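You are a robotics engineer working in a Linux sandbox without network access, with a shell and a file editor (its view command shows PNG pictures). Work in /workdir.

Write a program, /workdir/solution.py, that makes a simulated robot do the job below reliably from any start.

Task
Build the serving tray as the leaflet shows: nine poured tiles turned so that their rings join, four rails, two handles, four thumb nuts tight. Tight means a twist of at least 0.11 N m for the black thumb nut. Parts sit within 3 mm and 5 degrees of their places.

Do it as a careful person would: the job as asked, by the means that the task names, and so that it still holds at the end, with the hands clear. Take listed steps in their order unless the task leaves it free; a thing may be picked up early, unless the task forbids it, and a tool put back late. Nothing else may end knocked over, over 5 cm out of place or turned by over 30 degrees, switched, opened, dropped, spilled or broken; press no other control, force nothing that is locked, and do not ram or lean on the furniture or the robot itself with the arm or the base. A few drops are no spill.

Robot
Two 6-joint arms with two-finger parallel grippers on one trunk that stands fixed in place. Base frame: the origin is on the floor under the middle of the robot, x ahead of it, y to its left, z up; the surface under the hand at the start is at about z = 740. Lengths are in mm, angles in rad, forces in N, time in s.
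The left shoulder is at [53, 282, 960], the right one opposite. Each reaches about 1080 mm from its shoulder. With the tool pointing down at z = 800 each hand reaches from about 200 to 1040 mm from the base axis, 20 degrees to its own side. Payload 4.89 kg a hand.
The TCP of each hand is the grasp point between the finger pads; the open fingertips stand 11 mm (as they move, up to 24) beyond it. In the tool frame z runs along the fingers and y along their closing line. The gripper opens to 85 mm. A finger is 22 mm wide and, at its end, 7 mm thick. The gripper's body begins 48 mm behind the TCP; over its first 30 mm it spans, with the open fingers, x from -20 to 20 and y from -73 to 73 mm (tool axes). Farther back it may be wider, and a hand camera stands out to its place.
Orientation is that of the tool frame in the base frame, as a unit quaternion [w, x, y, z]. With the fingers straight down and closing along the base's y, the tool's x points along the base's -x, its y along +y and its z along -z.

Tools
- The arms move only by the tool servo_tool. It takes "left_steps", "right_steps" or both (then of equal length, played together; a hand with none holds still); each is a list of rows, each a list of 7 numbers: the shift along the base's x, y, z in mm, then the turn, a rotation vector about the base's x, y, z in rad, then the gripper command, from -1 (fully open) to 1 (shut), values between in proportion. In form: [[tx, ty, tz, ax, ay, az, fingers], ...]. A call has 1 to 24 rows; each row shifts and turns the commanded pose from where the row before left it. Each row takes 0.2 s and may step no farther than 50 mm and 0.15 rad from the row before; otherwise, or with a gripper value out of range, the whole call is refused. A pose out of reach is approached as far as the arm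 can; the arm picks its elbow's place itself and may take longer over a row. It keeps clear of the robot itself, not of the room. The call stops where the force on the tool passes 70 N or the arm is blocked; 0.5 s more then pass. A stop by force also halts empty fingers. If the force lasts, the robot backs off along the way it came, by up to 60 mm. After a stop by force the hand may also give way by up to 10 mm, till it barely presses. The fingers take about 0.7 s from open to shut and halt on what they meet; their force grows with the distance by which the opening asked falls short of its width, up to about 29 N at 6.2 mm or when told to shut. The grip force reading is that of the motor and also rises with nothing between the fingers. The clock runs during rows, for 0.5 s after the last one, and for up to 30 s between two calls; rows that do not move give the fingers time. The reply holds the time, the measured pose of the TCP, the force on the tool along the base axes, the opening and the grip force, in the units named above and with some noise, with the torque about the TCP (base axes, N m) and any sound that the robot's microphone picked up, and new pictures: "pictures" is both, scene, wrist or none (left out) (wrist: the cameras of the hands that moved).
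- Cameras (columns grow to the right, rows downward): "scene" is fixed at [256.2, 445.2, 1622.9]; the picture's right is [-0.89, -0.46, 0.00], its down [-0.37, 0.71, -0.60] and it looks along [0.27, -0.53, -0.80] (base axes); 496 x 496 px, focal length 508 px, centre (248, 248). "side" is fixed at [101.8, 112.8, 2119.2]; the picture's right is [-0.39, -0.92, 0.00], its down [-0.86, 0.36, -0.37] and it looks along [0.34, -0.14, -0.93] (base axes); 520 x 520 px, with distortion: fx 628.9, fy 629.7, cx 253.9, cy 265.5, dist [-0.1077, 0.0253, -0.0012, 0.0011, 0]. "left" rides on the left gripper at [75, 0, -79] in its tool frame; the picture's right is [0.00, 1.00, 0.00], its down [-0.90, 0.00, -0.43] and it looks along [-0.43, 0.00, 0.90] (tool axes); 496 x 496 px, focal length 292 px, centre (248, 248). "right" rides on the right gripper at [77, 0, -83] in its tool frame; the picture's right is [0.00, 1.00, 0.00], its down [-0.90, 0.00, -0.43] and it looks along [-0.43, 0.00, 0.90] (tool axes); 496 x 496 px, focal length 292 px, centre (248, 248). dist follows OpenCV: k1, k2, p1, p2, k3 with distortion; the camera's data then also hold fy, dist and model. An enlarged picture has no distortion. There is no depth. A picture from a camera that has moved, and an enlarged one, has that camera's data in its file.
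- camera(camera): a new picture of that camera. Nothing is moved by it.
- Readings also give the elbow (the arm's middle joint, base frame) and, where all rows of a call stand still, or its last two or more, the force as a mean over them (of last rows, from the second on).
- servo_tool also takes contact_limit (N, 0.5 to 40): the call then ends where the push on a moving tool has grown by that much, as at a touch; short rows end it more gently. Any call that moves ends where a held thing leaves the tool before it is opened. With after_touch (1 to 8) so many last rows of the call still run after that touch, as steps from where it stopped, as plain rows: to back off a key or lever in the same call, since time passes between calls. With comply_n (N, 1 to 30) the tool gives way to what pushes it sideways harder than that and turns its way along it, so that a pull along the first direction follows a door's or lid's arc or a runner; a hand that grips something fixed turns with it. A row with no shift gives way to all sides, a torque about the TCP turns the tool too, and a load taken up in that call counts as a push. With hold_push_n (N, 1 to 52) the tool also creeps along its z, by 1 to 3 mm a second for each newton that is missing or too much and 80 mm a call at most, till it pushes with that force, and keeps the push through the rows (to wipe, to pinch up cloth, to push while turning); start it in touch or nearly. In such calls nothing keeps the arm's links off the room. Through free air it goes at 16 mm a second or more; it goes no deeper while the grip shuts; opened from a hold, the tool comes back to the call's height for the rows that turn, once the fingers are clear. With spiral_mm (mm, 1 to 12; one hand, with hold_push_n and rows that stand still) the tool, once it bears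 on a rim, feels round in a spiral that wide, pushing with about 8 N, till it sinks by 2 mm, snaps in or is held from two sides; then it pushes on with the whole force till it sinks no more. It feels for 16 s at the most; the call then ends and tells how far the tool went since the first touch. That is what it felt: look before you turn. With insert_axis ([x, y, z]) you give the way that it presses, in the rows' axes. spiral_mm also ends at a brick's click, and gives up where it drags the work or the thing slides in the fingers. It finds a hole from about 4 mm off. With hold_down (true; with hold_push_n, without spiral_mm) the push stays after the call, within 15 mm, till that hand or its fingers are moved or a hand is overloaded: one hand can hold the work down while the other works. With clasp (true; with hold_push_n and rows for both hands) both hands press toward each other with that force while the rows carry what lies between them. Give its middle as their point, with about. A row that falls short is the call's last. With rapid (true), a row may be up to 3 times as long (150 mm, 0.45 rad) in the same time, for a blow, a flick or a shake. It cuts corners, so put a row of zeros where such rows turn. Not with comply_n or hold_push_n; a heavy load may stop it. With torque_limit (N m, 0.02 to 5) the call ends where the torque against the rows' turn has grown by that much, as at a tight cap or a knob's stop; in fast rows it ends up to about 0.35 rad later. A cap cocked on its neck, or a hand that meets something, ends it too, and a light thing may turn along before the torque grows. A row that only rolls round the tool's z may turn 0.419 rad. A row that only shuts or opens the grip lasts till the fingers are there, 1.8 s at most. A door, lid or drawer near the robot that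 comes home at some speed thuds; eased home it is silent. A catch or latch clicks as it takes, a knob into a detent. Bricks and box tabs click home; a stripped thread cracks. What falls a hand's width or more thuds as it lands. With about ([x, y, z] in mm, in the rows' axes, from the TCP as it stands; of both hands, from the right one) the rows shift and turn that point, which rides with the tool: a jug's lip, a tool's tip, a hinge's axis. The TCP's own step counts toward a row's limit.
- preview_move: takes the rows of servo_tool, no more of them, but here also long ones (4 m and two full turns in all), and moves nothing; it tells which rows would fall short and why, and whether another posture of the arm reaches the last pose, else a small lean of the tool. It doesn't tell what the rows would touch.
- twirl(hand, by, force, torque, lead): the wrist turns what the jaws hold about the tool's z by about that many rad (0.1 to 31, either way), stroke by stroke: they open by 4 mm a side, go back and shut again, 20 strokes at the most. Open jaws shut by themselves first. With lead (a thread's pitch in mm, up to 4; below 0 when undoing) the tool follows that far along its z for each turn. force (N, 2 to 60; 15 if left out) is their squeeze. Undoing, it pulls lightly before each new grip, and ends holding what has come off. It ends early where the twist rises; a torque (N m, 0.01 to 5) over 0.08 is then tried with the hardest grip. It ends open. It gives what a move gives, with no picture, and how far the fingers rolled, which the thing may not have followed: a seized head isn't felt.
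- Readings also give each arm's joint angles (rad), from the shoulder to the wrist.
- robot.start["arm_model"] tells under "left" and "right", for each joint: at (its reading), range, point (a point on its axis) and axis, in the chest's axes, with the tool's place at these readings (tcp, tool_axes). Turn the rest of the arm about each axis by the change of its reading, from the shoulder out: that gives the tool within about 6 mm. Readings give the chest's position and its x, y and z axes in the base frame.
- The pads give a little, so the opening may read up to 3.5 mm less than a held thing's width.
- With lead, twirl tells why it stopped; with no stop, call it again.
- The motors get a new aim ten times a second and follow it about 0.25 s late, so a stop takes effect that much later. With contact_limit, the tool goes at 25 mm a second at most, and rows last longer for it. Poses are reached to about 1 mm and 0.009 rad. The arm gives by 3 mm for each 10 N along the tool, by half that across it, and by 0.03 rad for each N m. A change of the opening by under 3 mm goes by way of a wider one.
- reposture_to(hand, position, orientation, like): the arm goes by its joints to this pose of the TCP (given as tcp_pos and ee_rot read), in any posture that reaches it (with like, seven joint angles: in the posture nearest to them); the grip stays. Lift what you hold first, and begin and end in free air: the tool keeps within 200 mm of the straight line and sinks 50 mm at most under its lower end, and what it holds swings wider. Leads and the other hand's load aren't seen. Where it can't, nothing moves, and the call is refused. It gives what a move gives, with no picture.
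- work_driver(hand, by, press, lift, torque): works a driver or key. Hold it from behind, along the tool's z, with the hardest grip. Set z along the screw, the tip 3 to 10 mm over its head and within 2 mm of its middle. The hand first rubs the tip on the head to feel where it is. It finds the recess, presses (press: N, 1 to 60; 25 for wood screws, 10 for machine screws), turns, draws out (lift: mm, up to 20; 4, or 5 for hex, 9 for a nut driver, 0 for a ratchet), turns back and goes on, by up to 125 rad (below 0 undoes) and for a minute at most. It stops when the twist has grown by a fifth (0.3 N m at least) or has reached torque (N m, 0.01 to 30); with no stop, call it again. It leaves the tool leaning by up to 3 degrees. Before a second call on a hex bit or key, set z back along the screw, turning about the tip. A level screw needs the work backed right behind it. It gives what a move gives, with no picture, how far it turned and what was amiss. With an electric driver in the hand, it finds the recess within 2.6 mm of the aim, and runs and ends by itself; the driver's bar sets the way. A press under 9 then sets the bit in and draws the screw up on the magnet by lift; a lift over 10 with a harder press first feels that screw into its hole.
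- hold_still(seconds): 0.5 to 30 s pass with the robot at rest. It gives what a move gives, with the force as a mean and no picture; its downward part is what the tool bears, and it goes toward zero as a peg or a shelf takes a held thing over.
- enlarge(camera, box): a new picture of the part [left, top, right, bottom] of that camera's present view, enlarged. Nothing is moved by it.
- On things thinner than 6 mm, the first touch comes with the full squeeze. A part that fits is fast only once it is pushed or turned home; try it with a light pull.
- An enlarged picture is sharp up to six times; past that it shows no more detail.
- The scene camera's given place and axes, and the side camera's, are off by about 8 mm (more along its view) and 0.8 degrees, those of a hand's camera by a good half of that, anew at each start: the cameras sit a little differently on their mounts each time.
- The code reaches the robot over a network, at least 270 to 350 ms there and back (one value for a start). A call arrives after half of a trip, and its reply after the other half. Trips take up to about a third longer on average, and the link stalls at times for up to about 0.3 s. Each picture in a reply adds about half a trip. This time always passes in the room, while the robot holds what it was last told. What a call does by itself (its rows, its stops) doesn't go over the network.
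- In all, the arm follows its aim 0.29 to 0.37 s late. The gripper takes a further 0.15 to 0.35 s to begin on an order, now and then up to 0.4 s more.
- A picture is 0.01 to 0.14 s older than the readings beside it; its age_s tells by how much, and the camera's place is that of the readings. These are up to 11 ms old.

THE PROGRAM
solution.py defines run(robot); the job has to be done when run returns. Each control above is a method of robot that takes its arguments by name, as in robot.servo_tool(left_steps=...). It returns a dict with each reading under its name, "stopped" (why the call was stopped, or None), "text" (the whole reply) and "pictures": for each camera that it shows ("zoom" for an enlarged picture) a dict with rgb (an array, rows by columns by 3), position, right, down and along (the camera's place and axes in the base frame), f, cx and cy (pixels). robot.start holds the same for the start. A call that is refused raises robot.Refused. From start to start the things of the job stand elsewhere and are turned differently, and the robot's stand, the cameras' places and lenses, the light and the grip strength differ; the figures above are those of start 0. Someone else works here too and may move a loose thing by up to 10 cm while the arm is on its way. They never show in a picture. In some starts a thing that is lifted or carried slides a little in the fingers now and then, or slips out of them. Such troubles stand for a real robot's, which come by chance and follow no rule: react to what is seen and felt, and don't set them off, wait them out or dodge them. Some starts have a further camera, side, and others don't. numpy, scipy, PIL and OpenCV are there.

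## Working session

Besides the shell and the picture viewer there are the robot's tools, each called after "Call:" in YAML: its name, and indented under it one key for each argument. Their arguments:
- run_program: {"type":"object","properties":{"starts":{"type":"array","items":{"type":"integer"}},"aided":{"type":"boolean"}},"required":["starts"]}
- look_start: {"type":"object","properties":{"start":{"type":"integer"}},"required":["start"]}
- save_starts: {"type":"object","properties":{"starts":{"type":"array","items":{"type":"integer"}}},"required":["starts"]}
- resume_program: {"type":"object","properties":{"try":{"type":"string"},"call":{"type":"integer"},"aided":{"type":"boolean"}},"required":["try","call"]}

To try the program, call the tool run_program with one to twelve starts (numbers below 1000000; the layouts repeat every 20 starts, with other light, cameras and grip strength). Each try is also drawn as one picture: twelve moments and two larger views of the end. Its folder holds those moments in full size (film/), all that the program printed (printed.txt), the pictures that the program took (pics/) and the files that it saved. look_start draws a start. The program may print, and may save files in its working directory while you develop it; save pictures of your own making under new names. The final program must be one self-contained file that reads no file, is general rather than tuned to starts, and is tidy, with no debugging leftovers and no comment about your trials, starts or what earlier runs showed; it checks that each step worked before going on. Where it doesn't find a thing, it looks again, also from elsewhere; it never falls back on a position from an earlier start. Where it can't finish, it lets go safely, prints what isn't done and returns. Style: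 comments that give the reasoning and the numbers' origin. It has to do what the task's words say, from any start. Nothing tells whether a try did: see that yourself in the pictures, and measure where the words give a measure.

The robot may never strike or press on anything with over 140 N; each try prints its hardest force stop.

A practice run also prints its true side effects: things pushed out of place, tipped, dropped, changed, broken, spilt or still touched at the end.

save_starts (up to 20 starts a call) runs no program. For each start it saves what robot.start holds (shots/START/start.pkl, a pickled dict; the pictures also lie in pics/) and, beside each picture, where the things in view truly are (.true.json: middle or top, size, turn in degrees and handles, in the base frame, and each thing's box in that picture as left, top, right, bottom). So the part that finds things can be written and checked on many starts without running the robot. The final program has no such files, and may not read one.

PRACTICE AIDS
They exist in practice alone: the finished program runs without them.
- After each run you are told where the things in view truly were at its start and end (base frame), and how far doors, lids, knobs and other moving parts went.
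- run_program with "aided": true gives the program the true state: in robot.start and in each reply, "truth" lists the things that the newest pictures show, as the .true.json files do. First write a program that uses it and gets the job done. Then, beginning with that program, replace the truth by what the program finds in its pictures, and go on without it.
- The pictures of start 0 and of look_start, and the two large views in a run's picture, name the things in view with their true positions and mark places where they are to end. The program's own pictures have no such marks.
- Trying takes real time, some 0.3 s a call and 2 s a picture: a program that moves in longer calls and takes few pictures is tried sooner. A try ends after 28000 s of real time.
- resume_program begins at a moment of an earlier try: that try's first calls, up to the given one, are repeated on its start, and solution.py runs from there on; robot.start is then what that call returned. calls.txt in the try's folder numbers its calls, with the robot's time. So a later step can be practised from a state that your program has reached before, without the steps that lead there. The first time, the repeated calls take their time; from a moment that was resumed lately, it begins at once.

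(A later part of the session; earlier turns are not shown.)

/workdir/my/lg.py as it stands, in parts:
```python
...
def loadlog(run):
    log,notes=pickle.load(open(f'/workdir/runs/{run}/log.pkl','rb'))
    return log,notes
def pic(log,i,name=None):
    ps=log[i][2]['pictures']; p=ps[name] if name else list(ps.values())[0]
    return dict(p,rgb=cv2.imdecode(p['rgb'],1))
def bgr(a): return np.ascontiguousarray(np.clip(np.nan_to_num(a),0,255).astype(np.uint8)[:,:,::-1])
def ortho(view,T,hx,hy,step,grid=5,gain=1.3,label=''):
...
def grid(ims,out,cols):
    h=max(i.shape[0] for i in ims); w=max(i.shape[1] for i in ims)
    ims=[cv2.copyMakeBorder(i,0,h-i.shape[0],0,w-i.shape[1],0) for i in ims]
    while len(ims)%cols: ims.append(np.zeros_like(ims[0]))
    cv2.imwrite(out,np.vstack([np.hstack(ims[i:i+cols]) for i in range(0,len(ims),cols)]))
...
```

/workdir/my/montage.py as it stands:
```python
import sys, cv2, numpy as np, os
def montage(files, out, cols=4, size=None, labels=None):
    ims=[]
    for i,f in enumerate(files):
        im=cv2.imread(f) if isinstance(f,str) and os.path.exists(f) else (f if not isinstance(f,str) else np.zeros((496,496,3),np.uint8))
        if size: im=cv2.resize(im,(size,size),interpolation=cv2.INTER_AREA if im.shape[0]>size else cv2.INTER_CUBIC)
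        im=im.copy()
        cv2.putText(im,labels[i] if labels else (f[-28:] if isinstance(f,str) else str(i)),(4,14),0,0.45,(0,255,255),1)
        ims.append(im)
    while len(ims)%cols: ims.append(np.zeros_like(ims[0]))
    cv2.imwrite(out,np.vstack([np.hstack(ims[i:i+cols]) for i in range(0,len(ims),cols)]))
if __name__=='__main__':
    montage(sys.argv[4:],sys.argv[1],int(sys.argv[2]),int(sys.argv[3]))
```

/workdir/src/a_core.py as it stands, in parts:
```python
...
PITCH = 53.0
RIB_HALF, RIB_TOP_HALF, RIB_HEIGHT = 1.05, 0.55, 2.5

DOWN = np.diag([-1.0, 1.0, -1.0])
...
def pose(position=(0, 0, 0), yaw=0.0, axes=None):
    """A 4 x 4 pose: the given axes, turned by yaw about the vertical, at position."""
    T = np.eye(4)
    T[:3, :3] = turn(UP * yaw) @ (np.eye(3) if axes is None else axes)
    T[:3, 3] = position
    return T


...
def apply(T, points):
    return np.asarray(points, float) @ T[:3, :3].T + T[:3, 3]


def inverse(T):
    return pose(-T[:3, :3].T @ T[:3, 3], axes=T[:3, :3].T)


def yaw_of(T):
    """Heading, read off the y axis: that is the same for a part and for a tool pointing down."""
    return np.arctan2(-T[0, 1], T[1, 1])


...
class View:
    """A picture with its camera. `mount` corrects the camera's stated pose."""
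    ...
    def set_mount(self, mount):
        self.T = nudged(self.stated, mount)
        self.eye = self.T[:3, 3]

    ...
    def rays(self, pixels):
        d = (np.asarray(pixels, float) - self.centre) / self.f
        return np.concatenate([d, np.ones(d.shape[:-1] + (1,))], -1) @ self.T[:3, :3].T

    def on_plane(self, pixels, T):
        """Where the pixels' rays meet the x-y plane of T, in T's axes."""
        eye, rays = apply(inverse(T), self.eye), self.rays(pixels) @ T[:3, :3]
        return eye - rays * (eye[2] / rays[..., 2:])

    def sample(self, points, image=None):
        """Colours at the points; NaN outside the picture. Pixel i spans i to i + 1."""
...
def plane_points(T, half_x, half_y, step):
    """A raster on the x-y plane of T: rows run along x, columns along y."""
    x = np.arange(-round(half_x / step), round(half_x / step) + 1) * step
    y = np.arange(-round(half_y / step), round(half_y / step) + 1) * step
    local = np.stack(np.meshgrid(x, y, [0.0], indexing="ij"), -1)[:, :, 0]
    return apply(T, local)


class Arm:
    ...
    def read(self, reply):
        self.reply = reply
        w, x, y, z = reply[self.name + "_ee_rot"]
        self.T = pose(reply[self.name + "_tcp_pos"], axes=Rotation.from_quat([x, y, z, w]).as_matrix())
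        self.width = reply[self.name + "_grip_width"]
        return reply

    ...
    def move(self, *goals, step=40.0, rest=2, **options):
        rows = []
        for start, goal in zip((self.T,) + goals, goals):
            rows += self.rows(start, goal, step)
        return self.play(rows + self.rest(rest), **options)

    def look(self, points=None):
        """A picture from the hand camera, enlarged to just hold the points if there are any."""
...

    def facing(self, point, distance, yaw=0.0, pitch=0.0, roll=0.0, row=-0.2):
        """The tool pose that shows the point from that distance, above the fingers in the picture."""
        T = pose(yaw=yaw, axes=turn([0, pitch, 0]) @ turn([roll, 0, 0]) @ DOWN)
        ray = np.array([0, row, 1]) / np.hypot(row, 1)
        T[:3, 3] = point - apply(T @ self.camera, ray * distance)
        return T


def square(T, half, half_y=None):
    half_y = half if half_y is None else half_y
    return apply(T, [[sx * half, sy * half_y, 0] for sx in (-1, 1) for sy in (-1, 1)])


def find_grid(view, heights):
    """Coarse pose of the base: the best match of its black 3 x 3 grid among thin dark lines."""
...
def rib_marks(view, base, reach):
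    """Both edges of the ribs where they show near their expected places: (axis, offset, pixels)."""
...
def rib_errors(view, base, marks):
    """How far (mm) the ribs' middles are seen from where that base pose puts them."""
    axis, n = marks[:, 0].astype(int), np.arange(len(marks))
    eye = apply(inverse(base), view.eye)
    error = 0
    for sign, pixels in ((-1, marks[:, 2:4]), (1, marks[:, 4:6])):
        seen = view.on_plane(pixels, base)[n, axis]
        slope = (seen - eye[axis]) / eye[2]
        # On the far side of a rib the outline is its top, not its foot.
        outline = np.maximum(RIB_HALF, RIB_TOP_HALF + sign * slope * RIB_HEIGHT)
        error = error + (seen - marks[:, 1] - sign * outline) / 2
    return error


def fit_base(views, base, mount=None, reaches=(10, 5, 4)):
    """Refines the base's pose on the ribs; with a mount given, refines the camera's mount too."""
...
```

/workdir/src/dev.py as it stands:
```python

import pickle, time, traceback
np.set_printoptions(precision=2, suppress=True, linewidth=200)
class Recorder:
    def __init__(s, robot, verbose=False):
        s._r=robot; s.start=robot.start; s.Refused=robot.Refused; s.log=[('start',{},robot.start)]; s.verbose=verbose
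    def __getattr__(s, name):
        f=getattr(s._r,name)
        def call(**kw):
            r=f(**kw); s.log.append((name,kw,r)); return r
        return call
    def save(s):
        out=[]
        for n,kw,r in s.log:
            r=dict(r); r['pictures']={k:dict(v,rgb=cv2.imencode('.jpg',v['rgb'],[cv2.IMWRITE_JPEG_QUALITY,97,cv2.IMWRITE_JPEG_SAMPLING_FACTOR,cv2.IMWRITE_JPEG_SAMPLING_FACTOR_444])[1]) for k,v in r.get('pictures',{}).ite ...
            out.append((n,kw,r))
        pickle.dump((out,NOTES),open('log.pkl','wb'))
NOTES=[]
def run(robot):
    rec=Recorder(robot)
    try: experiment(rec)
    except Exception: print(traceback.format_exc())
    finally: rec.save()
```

View /workdir/my/m1.png

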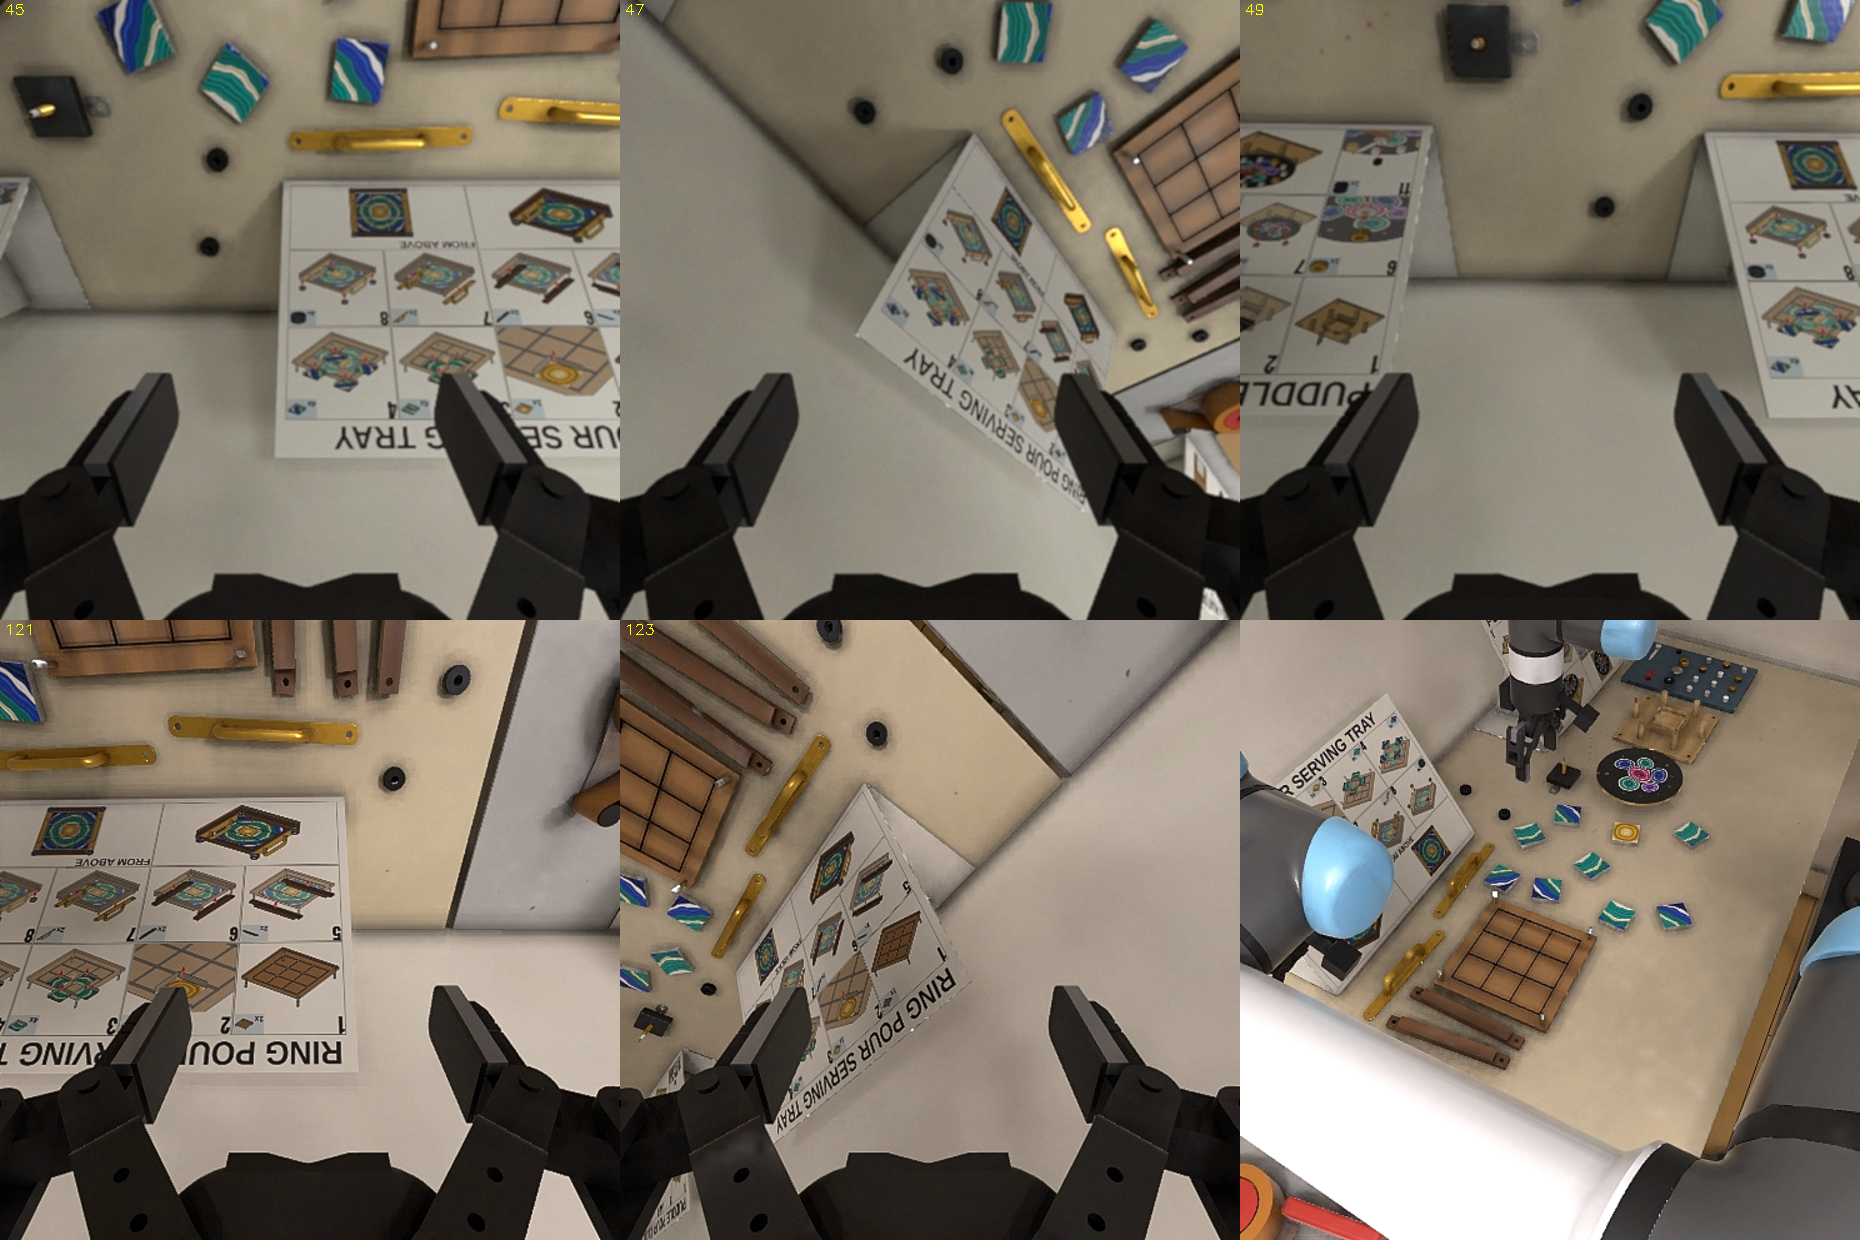

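```bash
cd /workdir; cat >> my/lg.py <<'E'
def tri(obs):
    A=np.zeros((3,3)); b=np.zeros(3)
    for v,uv in obs:
        r=v.rays(np.array(uv,float)); r/=np.linalg.norm(r); M=np.eye(3)-np.outer(r,r); A+=M; b+=M@v.eye
    return np.linalg.solve(A,b)
E
python3 - <<'E'
import sys; sys.path.insert(0,'my')
from lg import *
from a_core import *
log,notes=loadlog('006_start0'); N=notes[-1]; base=N['base']
V={i:View(pic(log,i),N['right' if i<100 else 'left']) for i in (45,47,49,121,123)}
off={45:(0,0),47:(620,0),49:(1240,0),121:(0,620),123:(620,620)}
def o(i,u,v): return V[i],((u-off[i][0])/1.25,(v-off[i][1])/1.25)
def pl(i,u,v,z=740): w,uv=o(i,u,v); return w.on_plane(np.array(uv),pose([0,0,z]))
print('BR',tri([o(45,283,181),o(47,975,132),o(49,1706,133)]))
print('TR',tri([o(45,275,457),o(47,856,335),o(49,1769,416)]))
print('BL',tri([o(121,344,797),o(123,867,784)]))
print('TL',tri([o(121,358,1072),o(123,970,986)]))
print('wall',pl(45,180,311),pl(49,1560,282),pl(121,400,929),pl(121,447,928),pl(121,527,622))
print('2nd BL',tri([o(45,29,179),o(49,1434,126)]),pl(49,1434,126,743))
print('clock shaft tip',tri([o(45,27,113),o(49,1477,44)]),'box corner',tri([o(45,62,77),o(49,1510,6)]))
print('nuts',pl(45,217,159,745),pl(45,208,246,745),pl(121,456,680,745),pl(121,394,779,745))
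# handle bar height
v=View(pic(log,41),N['right']); w=View(pic(log,43),N['right'])
T=pose([759,-174,740],np.radians(1.9),axes=np.array([[0,0,1],[0,1,0],[-1,0,0.]]))
grid([ortho(v,T@pose([-20,0,0]),30,110,.2,grid=10,label='z=20-row')],'my/m1.png',1)
# rib profile
import a_core
for run in ('005_start0','005_start1'):
  log,notes=loadlog(run); N=notes[-1]
  for h in ('right','left'):
    vs=[View(pic(log,i),N[h]) for i,l in enumerate(log) if l[0]=='enlarge' and l[1]['camera']==h][-5:]
    b=N['base']; ms=[rib_marks(v,b,4) for v in vs]
    def e(x):
        out=[]
        B=pose(x[:3],x[3])
        for v,m in zip(vs,ms):
            v.set_mount(x[4:10]); axis,n=m[:,0].astype(int),np.arange(len(m)); eye=apply(inverse(B),v.eye)
            for sign,px in((-1,m[:,2:4]),(1,m[:,4:6])):
                seen=v.on_plane(px,B)[n,axis]; sl=(seen-eye[axis])/eye[2]
                out.append(seen-m[:,1]-sign*np.maximum.reduce([x[10]+0*sl,x[11]+sign*sl*x[12],x[10]+sign*sl*x[13]]))
        return np.concatenate(out)
    s=least_squares(e,np.r_[b[:3,3],yaw_of(b),N[h],1,.3,3,1],loss='soft_l1',f_scale=.1,x_scale=[1,1,1,.01,1,1,1,.01,.01,.01,1,1,1,1])
    print(run,h,s.x[:3],np.degrees(s.x[3]).round(3),s.x[4:10]*[1,1,1,57.3,57.3,57.3],s.x[10:],np.median(abs(s.fun)).round(3))
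E
```

```text
BR [ 802.58 -281.6   751.42]
TR [ 954.25 -279.03 1004.55]
BL [802.56 138.23 742.52]
TL [ 950.72  139.74 1007.36]
wall [ 999.45 -444.81   -0.  ] [1002.99 -431.85   -0.  ] [995.23 233.43   0.  ] [993.02 303.07  -0.  ] [643.61 299.26  -0.  ]
2nd BL [ 799.98 -571.05  754.58] [ 802.19 -574.26    0.  ]
clock shaft tip [ 727.27 -512.19  798.01] box corner [ 701.21 -485.51  768.27]
nuts [ 779.71 -355.62    0.  ] [ 888.61 -383.57    0.  ] [687.72 242.65   0.  ] [780.66 194.31   0.  ]
005_start0 right [579.35 -55.27 752.71] 2.182 [ 0.61  0.55 -1.52 -0.21  0.35 -0.19] [ 0.96 -0.34  3.69  1.36] 0.094
005_start0 left [579.14 -54.92 752.28] 2.087 [  1.02   2.67 -15.68   0.49  -0.32   0.38] [0.97 0.44 3.04 1.66] 0.07
005_start1 right [601.83  70.36 752.34] 2.519 [-3.66 -2.08  8.51  0.24  0.06  0.23] [0.93 0.35 3.08 1.76] 0.073
005_start1 left [601.54  70.73 752.51] 2.513 [ 0.15 -1.22  4.52  0.14  0.01  0.07] [1.01 0.29 3.4  1.84] 0.083
```

View /workdir/my/m1.png

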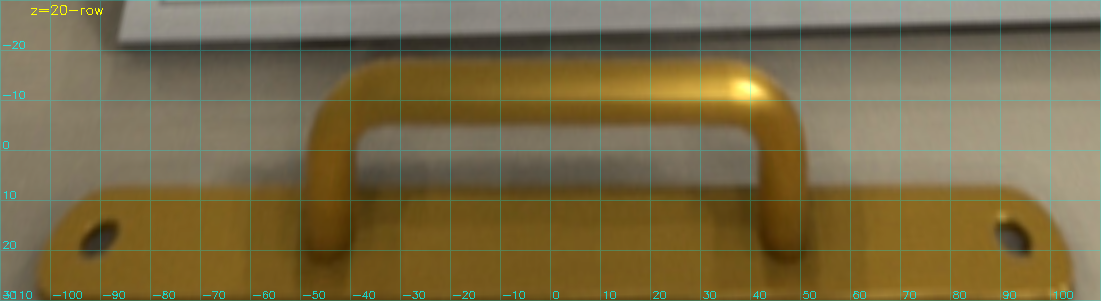

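```bash
cd /workdir; python3 - <<'E'
s=open('src/a_core.py').read()
s=s.replace("RIB_HALF, RIB_TOP_HALF, RIB_HEIGHT = 1.05, 0.55, 2.5","RIB_OUTLINE = np.array([[1.0, 0.0], [1.0, 1.8], [0.3, 3.4]])")
s=s.replace("outline = np.maximum(RIB_HALF, RIB_TOP_HALF + sign * slope * RIB_HEIGHT)","outline = (RIB_OUTLINE[:, 0] + sign * slope[:, None] * RIB_OUTLINE[:, 1]).max(1)")
s=s.replace("roll=0.0, row=-0.2):","roll=0.0, row=-0.25, column=0.0):").replace("ray = np.array([0, row, 1]) / np.hypot(row, 1)","ray = np.array([column, row, 1]) / np.linalg.norm([column, row, 1])")
open('src/a_core.py','w').write(s)
E
cat > src/x4.py <<'E'

def calibrate(arm, base):
    views=[]
    for yaw,pitch,roll,dist,col in ((0,0,0,260,-.42),(-60,25,0,230,0),(0,5,20,240,0),(0,0,0,260,.42),(60,-15,0,250,0),(30,25,-15,220,0)):
        arm.move(arm.facing(base[:3,3],dist,*np.radians([yaw*arm.side,pitch,roll*arm.side]),column=col*arm.side))
        views.append(arm.look(square(base,88))); NOTES.append(('cal',arm.name,len(arm.robot.log)-1))
        if len(views)==1: base,_,n=fit_base(views,base,reaches=(18,8,4))
    base,arm.mount,n=fit_base(views,base,arm.mount,(16,8,4,4))
    print('CAL',arm.name,base[:3,3],np.degrees(yaw_of(base)).round(2),arm.mount*[1,1,1,57.3,57.3,57.3],n)
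    return base
def experiment(robot):
    L,R=Arm(robot,'left'),Arm(robot,'right')
    L.move(pose([450,480,1000],axes=DOWN))
    R.move(R.facing(np.array([620,0,750.]),380,0,0.1))
    s,base=find_grid(R.look(),(750,)); print(round(s,2),base[:3,3])
    N={}
    for arm,spots in ((R,((-190,-30),(-190,-300),(130,-320),(130,-30))),(L,((-190,180),(130,250)))):
        base=calibrate(arm,base); N['base_'+arm.name]=base
        for dx,dy in spots:
            arm.move(pose([base[0,3]+dx+77,base[1,3]+dy,1050],axes=DOWN),rest=3); arm.look(); NOTES.append(('survey',arm.name,len(robot.log)-1))
        if arm is R: R.move(pose([450,-480,1000],axes=DOWN))
    NOTES.append(dict(N,base=base,left=L.mount,right=R.mount))
E
cat src/a_core.py src/dev.py src/x4.py > solution.py
```

```text
(no output)
```

Call:
run_program:
  starts: [20,21,22,23,24,25,26,27,28,29]

```text
start 20: the program ran to its end; ended at 77 s after 40 calls; force stops 0; side effects: none; picture: runs/008_start20/film.png
truly, at the start (base frame, mm): 
truly, at the end (base frame, mm): 
0.78 [578. -54. 750.]
CAL right [578.59 -55.07 752.  ] 2.15 [ 2.34 -0.56  1.54 -0.09 -0.54 -0.14] 43
CAL left [578.62 -54.97 752.39] 2.12 [ 0.31 -1.28 -6.31  0.14  0.15 -0.15] 36

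start 21: the program ran to its end; ended at 76 s after 40 calls; force stops 0; side effects: none; picture: runs/008_start21/film.png
truly, at the start (base frame, mm): 
truly, at the end (base frame, mm): 
0.68 [600.  72. 750.]
CAL right [601.87  69.76 752.17] 2.64 [ 0.39  0.8   2.23 -0.1  -0.43  0.11] 44
CAL left [601.87  69.98 752.36] 2.67 [ 4.45 -1.35 -6.29  0.23  0.35  0.1 ] 36

start 22: the program ran to its end; ended at 78 s after 40 calls; force stops 0; side effects: none; picture: runs/008_start22/film.png
truly, at the start (base frame, mm): 
truly, at the end (base frame, mm): 
0.63 [630.  86. 750.]
CAL right [630.74  85.4  752.4 ] -1.71 [ 2.09 -1.12  2.99 -0.07 -0.33  0.24] 45
CAL left [630.89  85.46 752.09] -1.74 [-3.1  -2.45  5.57 -0.65 -0.08  0.14] 42

start 23: the program ran to its end; ended at 75 s after 40 calls; force stops 0; side effects: none; picture: runs/008_start23/film.png
truly, at the start (base frame, mm): 
truly, at the end (base frame, mm): 
0.72 [594.  80. 750.]
CAL right [597.93  79.97 752.54] 0.07 [ 1.7   0.31  1.69 -0.43 -0.21 -0.1 ] 36
CAL left [598.48  80.09 752.32] -0.07 [-2.66  1.07  6.68 -0.08  0.15  0.  ] 39

start 24: the program ran to its end; ended at 76 s after 40 calls; force stops 0; side effects: none; picture: runs/008_start24/film.png
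truly, at the start (base frame, mm): 
truly, at the end (base frame, mm): 
0.72 [658.  -4. 750.]
CAL right [661.87  -1.07 752.13] 3.98 [ 2.2  -1.7   3.17 -0.75  0.07  0.04] 42
CAL left [661.87  -0.82 752.51] 4.11 [ 1.83 -0.09 -6.84  0.21  0.08 -0.03] 42

start 25: the program ran to its end; ended at 71 s after 40 calls; force stops 0; side effects: none; picture: runs/008_start25/film.png
truly, at the start (base frame, mm): 
truly, at the end (base frame, mm): 
0.66 [710.  36. 750.]
CAL right [709.04  33.54 752.4 ] -2.35 [ 0.51 -0.55  3.27 -0.12 -0.2   0.2 ] 43
CAL left [709.17  33.5  751.84] -2.35 [-3.21 -2.77 -2.49  0.2   0.15 -0.23] 41

start 26: the program ran to its end; ended at 79 s after 40 calls; force stops 0; side effects: none; picture: runs/008_start26/film.png
truly, at the start (base frame, mm): 
truly, at the end (base frame, mm): 
0.7 [566.  50. 750.]
CAL right [562.23  43.92 751.9 ] -3.44 [ -2.22   0.8  -11.22   0.02  -0.74  -0.05] 44
CAL left [562.4   43.71 752.57] -3.43 [-0.49  1.57 -3.74  0.   -0.12  0.39] 27

start 27: the program ran to its end; ended at 79 s after 40 calls; force stops 0; side effects: none; picture: runs/008_start27/film.png
truly, at the start (base frame, mm): 
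truly, at the end (base frame, mm): 
0.74 [588.  26. 750.]
CAL right [585.57  20.43 752.  ] -0.16 [-3.48  0.19 -7.44 -0.09 -0.27 -0.23] 45
CAL left [585.66  20.7  751.92] -0.12 [-1.1  -2.29 -5.43  0.31 -0.25  0.51] 37

start 28: the program ran to its end; ended at 77 s after 40 calls; force stops 0; side effects: none; picture: runs/008_start28/film.png
truly, at the start (base frame, mm): 
truly, at the end (base frame, mm): 
0.79 [606. -68. 750.]
CAL right [605.33 -67.4  752.26] -2.26 [-0.42  1.47  0.24  0.03  0.02  0.49] 37
CAL left [605.25 -67.52 752.45] -2.37 [-1.78  0.36  2.09  0.34  0.24 -0.01] 26

start 29: the program ran to its end; ended at 74 s after 40 calls; force stops 0; side effects: none; picture: runs/008_start29/film.png
truly, at the start (base frame, mm): 
truly, at the end (base frame, mm): 
0.66 [608.  38. 750.]
CAL right [610.06  36.08 752.24] -3.01 [-3.32 -1.13  5.44 -0.24  0.35  0.13] 43
CAL left [610.25  35.8  752.03] -2.91 [-0.82 -3.41  2.62  0.06 -0.3  -0.07] 44
```

Call:
run_program:
  starts: [30,31,32,33,34,35,36,37,38,39]

```text
start 30: the program ran to its end; ended at 74 s after 40 calls; force stops 0; side effects: none; picture: runs/009_start30/film.png
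truly, at the start (base frame, mm): 
truly, at the end (base frame, mm): 
0.76 [564. 142. 750.]
CAL right [556.63 138.08 752.45] 8.93 [-4.34 -4.56 -8.95 -0.07 -0.26  0.2 ] 43
CAL left [556.94 137.7  751.91] 8.95 [ 0.74  0.16  3.05 -0.26  0.03 -0.26] 28

start 31: the program ran to its end; ended at 78 s after 40 calls; force stops 0; side effects: none; picture: runs/009_start31/film.png
truly, at the start (base frame, mm): 
truly, at the end (base frame, mm): 
0.69 [656. -78. 750.]
CAL right [655.23 -74.78 752.59] 2.14 [ 0.66 -0.23  7.25  0.25 -0.04 -0.22] 44
CAL left [655.01 -75.06 752.37] 2.14 [-3.31 -2.31  7.02  0.06 -0.59 -0.3 ] 41

start 32: the program ran to its end; ended at 75 s after 40 calls; force stops 0; side effects: none; picture: runs/009_start32/film.png
truly, at the start (base frame, mm): 
truly, at the end (base frame, mm): 
0.71 [632.  94. 750.]
CAL right [631.38  91.47 752.17] -2.58 [-0.3   1.59 -3.84  0.25 -0.31  0.03] 45
CAL left [631.52  91.13 751.86] -2.55 [ 1.63 -4.92 -1.36 -0.23 -0.16 -0.34] 41

start 33: the program ran to its end; ended at 79 s after 40 calls; force stops 0; side effects: none; picture: runs/009_start33/film.png
truly, at the start (base frame, mm): 
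truly, at the end (base frame, mm): 
0.75 [606.  34. 750.]
CAL right [603.12  31.85 752.41] -1.53 [-0.78 -1.61 -2.42  0.1  -0.22 -0.22] 45
CAL left [603.07  31.44 752.35] -1.47 [ 0.34 -2.97 -4.08  0.26 -0.16 -0.26] 44

start 34: the program ran to its end; ended at 77 s after 40 calls; force stops 0; side effects: none; picture: runs/009_start34/film.png
truly, at the start (base frame, mm): 
truly, at the end (base frame, mm): 
0.74 [674. -12. 750.]
CAL right [673.75 -12.71 752.09] -1.51 [ 2.   -1.43 -4.19 -0.34 -0.2  -0.31] 44
CAL left [673.85 -12.38 751.93] -1.49 [-2.53  4.46  0.56  0.07  0.32 -0.22] 44

start 35: the program ran to its end; ended at 70 s after 40 calls; force stops 0; side effects: none; picture: runs/009_start35/film.png
truly, at the start (base frame, mm): 
truly, at the end (base frame, mm): 
0.67 [718.  90. 750.]
CAL right [719.94  88.91 751.85] -5.11 [-1.1   0.12  2.33 -0.35  0.26  0.37] 43
CAL left [720.04  88.88 752.02] -5.2 [ 2.25 -1.17  6.7   0.15  0.28  0.26] 37

start 36: the program ran to its end; ended at 76 s after 40 calls; force stops 0; side effects: none; picture: runs/009_start36/film.png
truly, at the start (base frame, mm): 
truly, at the end (base frame, mm): 
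0.74 [556.  40. 750.]
CAL right [553.54  40.04 752.03] 4.58 [ 0.44  1.28  0.99  0.68 -0.07 -0.27] 41
CAL left [553.71  40.3  752.52] 4.45 [-0.03  0.85  4.79 -0.33  0.35  0.54] 44

start 37: the program ran to its end; ended at 72 s after 40 calls; force stops 0; side effects: none; picture: runs/009_start37/film.png
truly, at the start (base frame, mm): 
truly, at the end (base frame, mm): 
0.66 [720.  30. 750.]
CAL right [715.6   30.63 752.24] 1.11 [ 2.33 -1.98  6.19  0.03 -0.07 -0.1 ] 39
CAL left [715.86  30.66 752.26] 1.23 [ 6.14 -3.58 -0.39 -0.23 -0.17 -0.14] 35

start 38: the program ran to its end; ended at 76 s after 40 calls; force stops 0; side effects: none; picture: runs/009_start38/film.png
truly, at the start (base frame, mm): 
truly, at the end (base frame, mm): 
0.63 [610.  90. 750.]
CAL right [616.5   87.79 752.39] 2.28 [-0.3   4.43 10.44 -0.15  0.07 -0.01] 31
CAL left [616.49  87.45 752.42] 2.15 [ 2.31 -1.08  5.4   0.31 -0.02 -0.12] 31

start 39: the program ran to its end; ended at 74 s after 40 calls; force stops 0; side effects: none; picture: runs/009_start39/film.png
truly, at the start (base frame, mm): 
truly, at the end (base frame, mm): 
0.74 [650. 142. 750.]
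CAL right [644.67 137.01 752.34] 1.8 [-2.2  -2.56 -3.55  0.27 -0.28  0.15] 40
CAL left [644.7  136.73 752.83] 1.9 [-3.67 -6.58 -5.91 -0.29  0.28 -0.58] 38
```

```bash
cd /workdir; du -sh runs; df -h . | tail -1; python3 - <<'E'
import sys; sys.path.insert(0,'my')
from lg import *
ims=[]
for run in ('008_start21','008_start26','009_start38'):
    log,notes=loadlog(run)
    ims+=[cv2.resize(bgr(pic(log,n[2])['rgb']),None,fx=.66,fy=.66,interpolation=cv2.INTER_AREA) for n in notes[:-1] if n[0]=='survey']
for r in range(20,38):
    log,notes=loadlog(('008' if r<30 else '009')+f'_start{r}')
    ims+=[cv2.resize(bgr(pic(log,n[2])['rgb']),None,fx=.66,fy=.66,interpolation=cv2.INTER_AREA) for n in notes[:-1] if n[0]=='survey'][2+3*(r%2):3+3*(r%2)] if r<32 else []
grid(ims,'my/m1.png',6)
E
```

```text
369M	runs
/dev/vda        252G  1.8G   80G   3% /
```

View /workdir/my/m1.png

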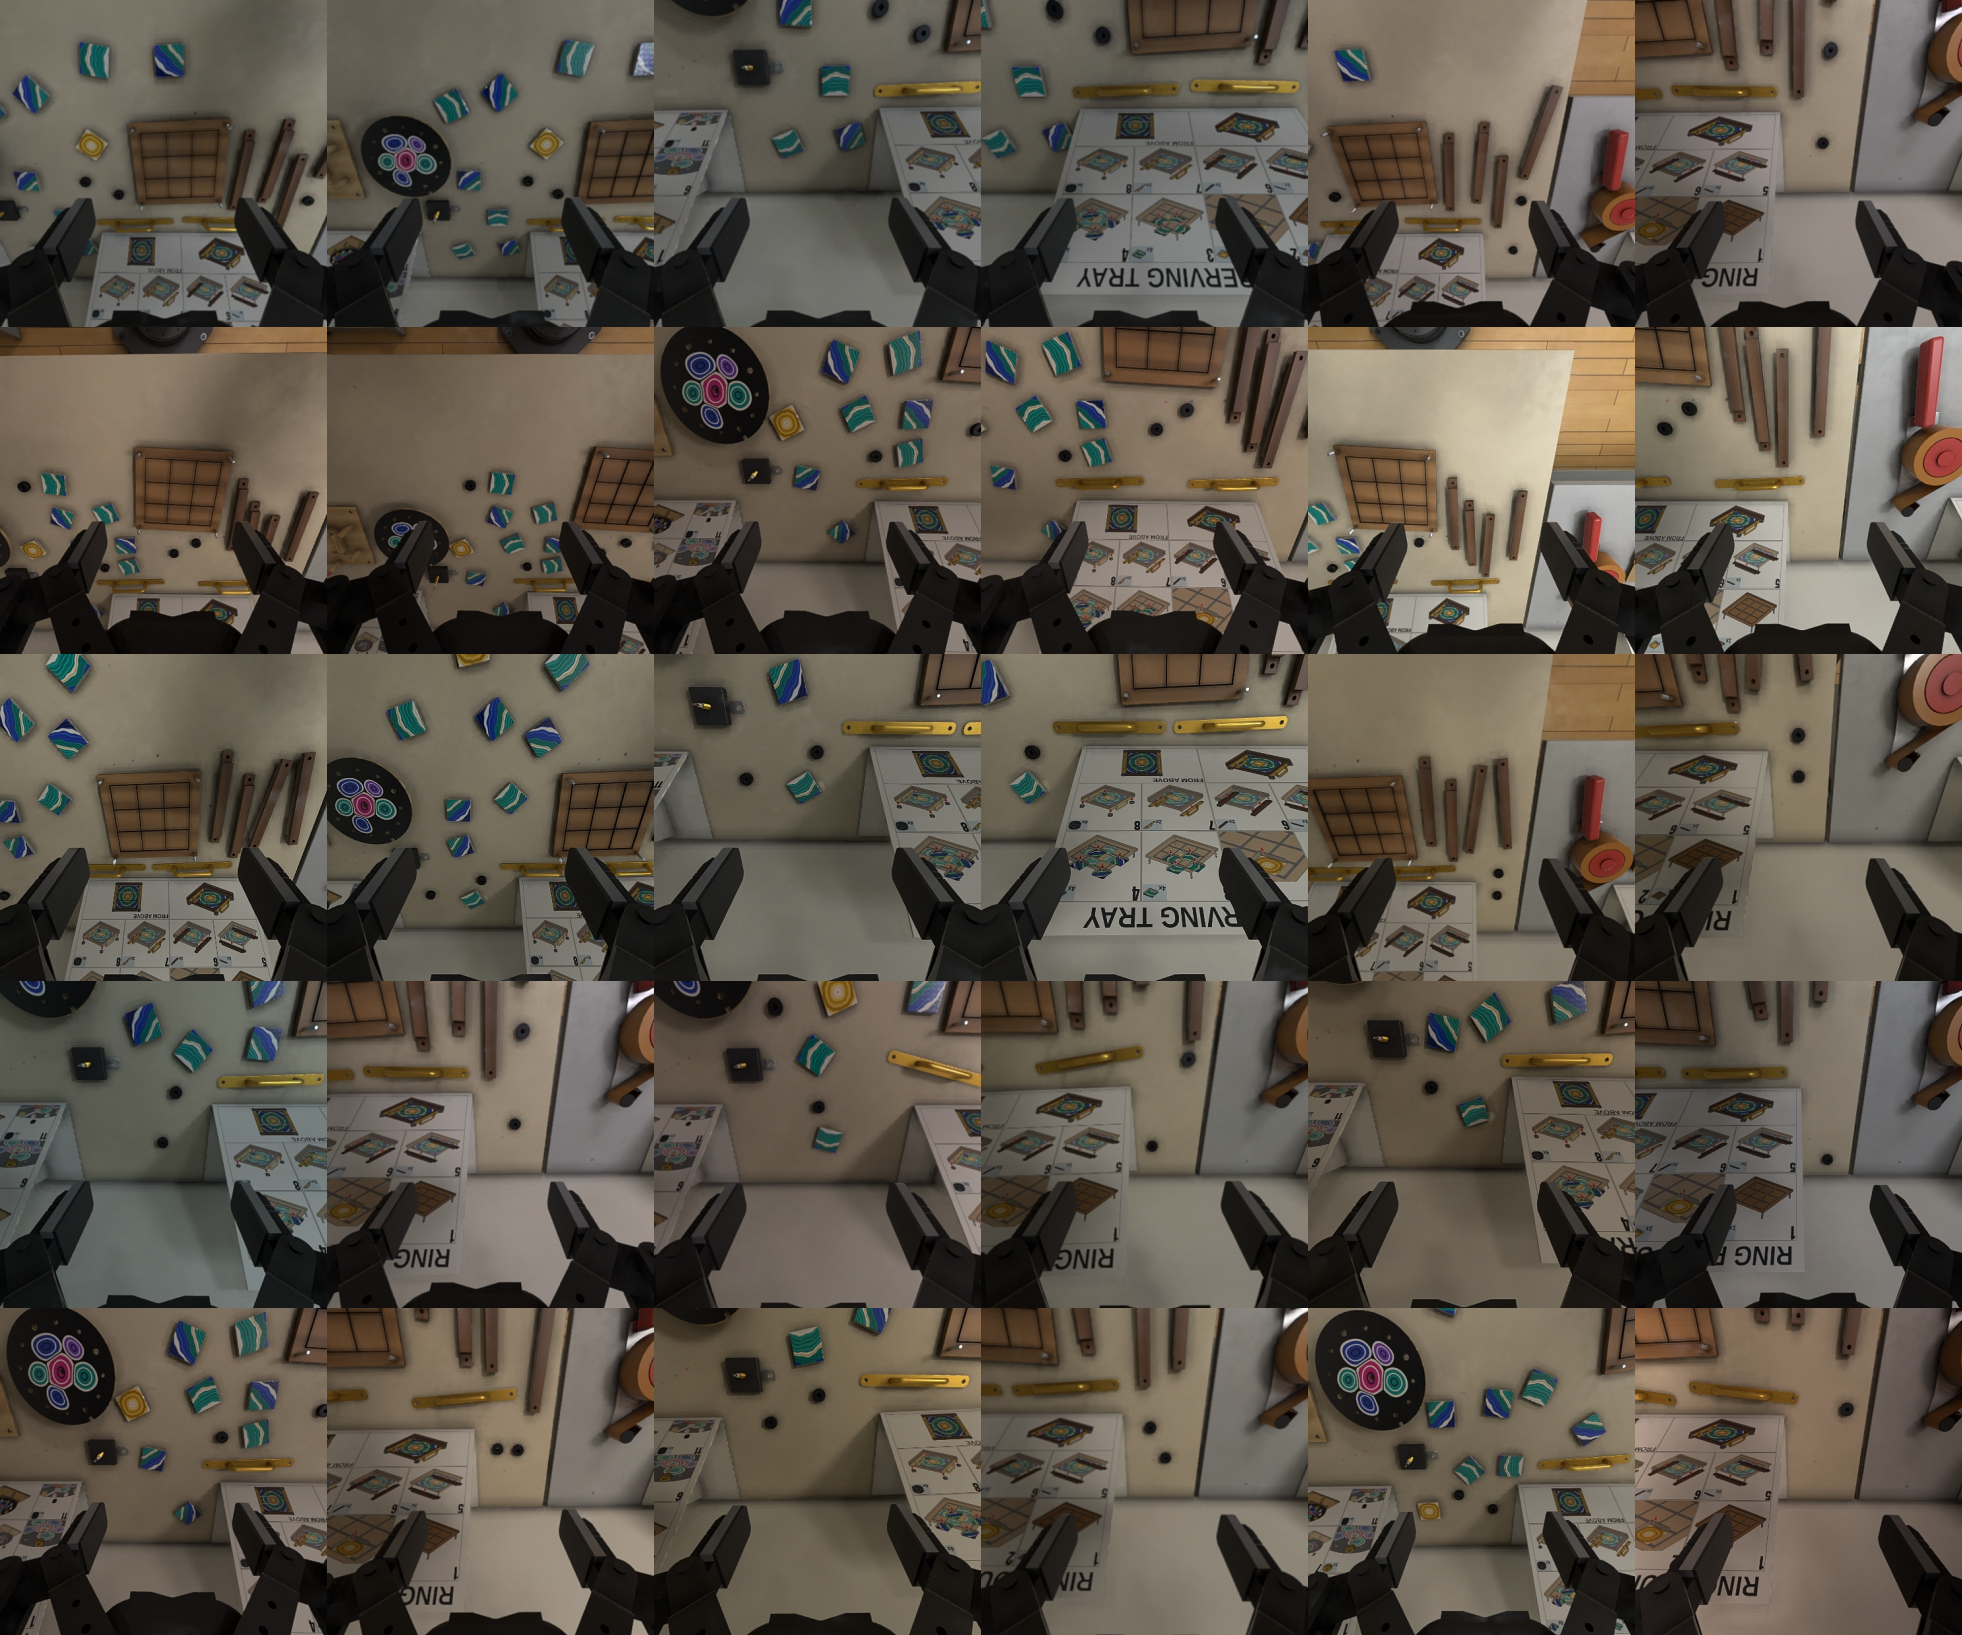

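```bash
cd /workdir; cat > my/tex.py <<'E'
import sys; sys.path.insert(0,'my')
from lg import *
from a_core import *
log,notes=loadlog('006_start0'); N=notes[-1]
out=[]
for i,P in zip((27,29,31,33,35,37),([548,-435],[570,-322],[615,-228],[700,-215],[478,-235],[385,-283])):
    v=View(pic(log,i),N['right']); T=pose(P+[750]); st=.2
    im=v.sample(plane_points(T,48,48,st)); tab=np.nanmedian(im[np.isfinite(im).all(-1)&(np.hypot(*np.mgrid[-240:241,-240:241])>200)],0)
    l=np.log(np.nan_to_num(im/tab,nan=1)+.03); ch=np.linalg.norm(l-l.mean(-1,keepdims=True),axis=-1)
    m=((ch>.2)|(l.mean(-1)>.15)).astype(np.uint8); m=cv2.morphologyEx(m,cv2.MORPH_CLOSE,np.ones((9,9)));m=cv2.morphologyEx(m,cv2.MORPH_OPEN,np.ones((5,5)))
    c=max(cv2.findContours(m,0,1)[0],key=cv2.contourArea); (cc,rr),sz,a=cv2.minAreaRect(c)
    T=pose(apply(T,[(rr-240)*st,(cc-240)*st,0]),-np.radians(a)); print(i,T[:3,3],np.array(sz)*st,tab)
    t=v.sample(plane_points(T,27,27,.15))/tab
    b=np.nan_to_num(t[...,2]-t[...,1]); g=np.mgrid[-180:181,-180:181]; w=np.clip(b,0,None)
    k=0
    while i!=27:
        w=np.rot90(np.clip(b-.1,0,None),k); mx,my=(w*g[0]).sum()/w.sum(),(w*g[1]).sum()/w.sum()
        if (mx>15 and my>15 and i in(31,33,37)) or (mx>100 and i in(29,35)) or k>3: break
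        k+=1
    out.append(np.rot90(t,k))
pickle.dump(out,open('my/tex.pkl','wb'))
grid([bgr(t*140) for t in out],'my/m1.png',3)
E
python3 my/tex.py
```

```text
27 [ 542.89 -423.2   750.  ] [49.84 56.84] [102.81  94.34  78.  ]
29 [ 564.22 -309.27  750.  ] [50.16 51.16] [118.91 110.78  93.  ]
31 [ 610.22 -217.46  750.  ] [49.97 51.4 ] [118.91 111.    93.18]
33 [ 695.89 -201.9   750.  ] [50.06 50.38] [120.44 112.12  94.75]
35 [ 472.46 -221.59  750.  ] [49.65 49.98] [128.16 119.95 101.5 ]
37 [ 383.34 -268.76  750.  ] [50.12 50.06] [129.99 120.78 102.02]
```

View /workdir/my/m1.png

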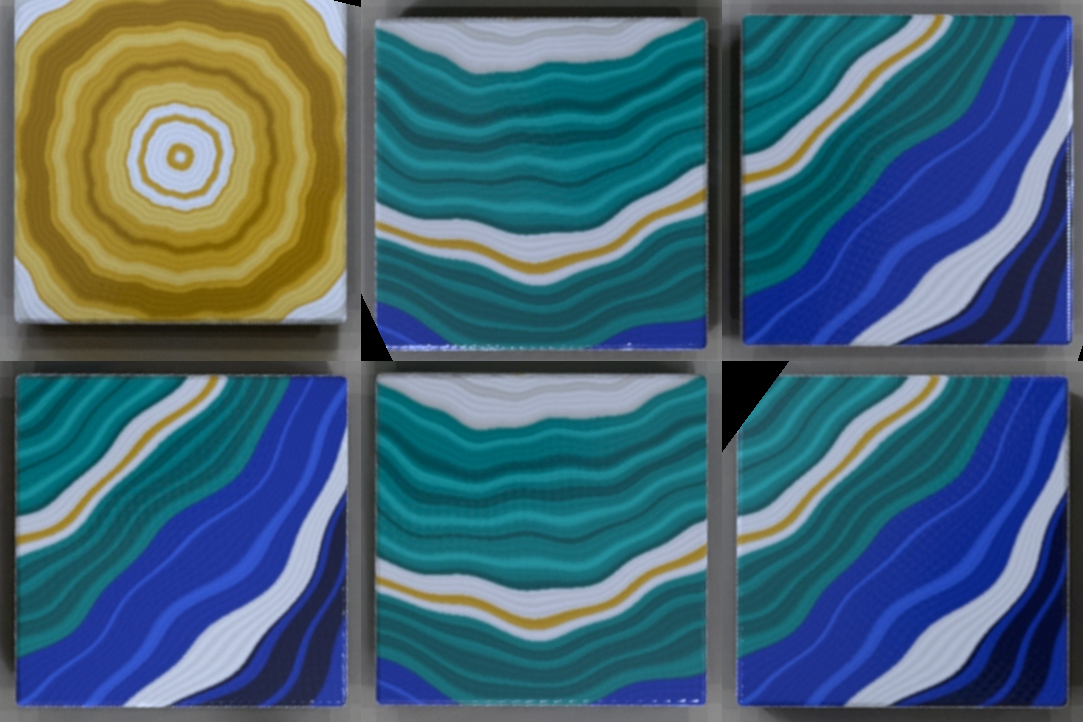

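```bash
cd /workdir; cat >> my/lg.py <<'E'
def survey(r):
    from a_core import View
    log,notes=loadlog(('008' if r<30 else '009')+f'_start{r}'); N=notes[-1]
    return [View(pic(log,n[2]),N[n[1]]) for n in notes[:-1] if n[0]=='survey'],N
E
python3 - <<'E'
import sys; sys.path.insert(0,'my')
from lg import *
from a_core import *
ims=[]
for r in (21,26,28,29,38):
    vs,N=survey(r)
    for k,(v) in enumerate(vs):
        if k in(0,4): 
            p=v.sample(plane_points(pose([400,N['base'][1,3],740]),80,150,3)); tab=np.nanmedian(p.reshape(-1,3),0)
        if k not in(2,3,5): continue
        v.rgb[280:]=np.nan
        im=v.sample(plane_points(pose([v.eye[0]+110,v.eye[1],740]),220,320,1.7))
        l=np.log(im+8)-np.log(tab+8); f=cv2.GaussianBlur(l[...,2]-l[...,0],(0,0),1)
        ims.append(cv2.applyColorMap(np.clip(np.nan_to_num(f)*500+100,0,255).astype(np.uint8),cv2.COLORMAP_TURBO))
        if k==2: ims.append(bgr(im/tab*128))
grid(ims,'my/m1.png',4)
E
```

```text
(no output)
```

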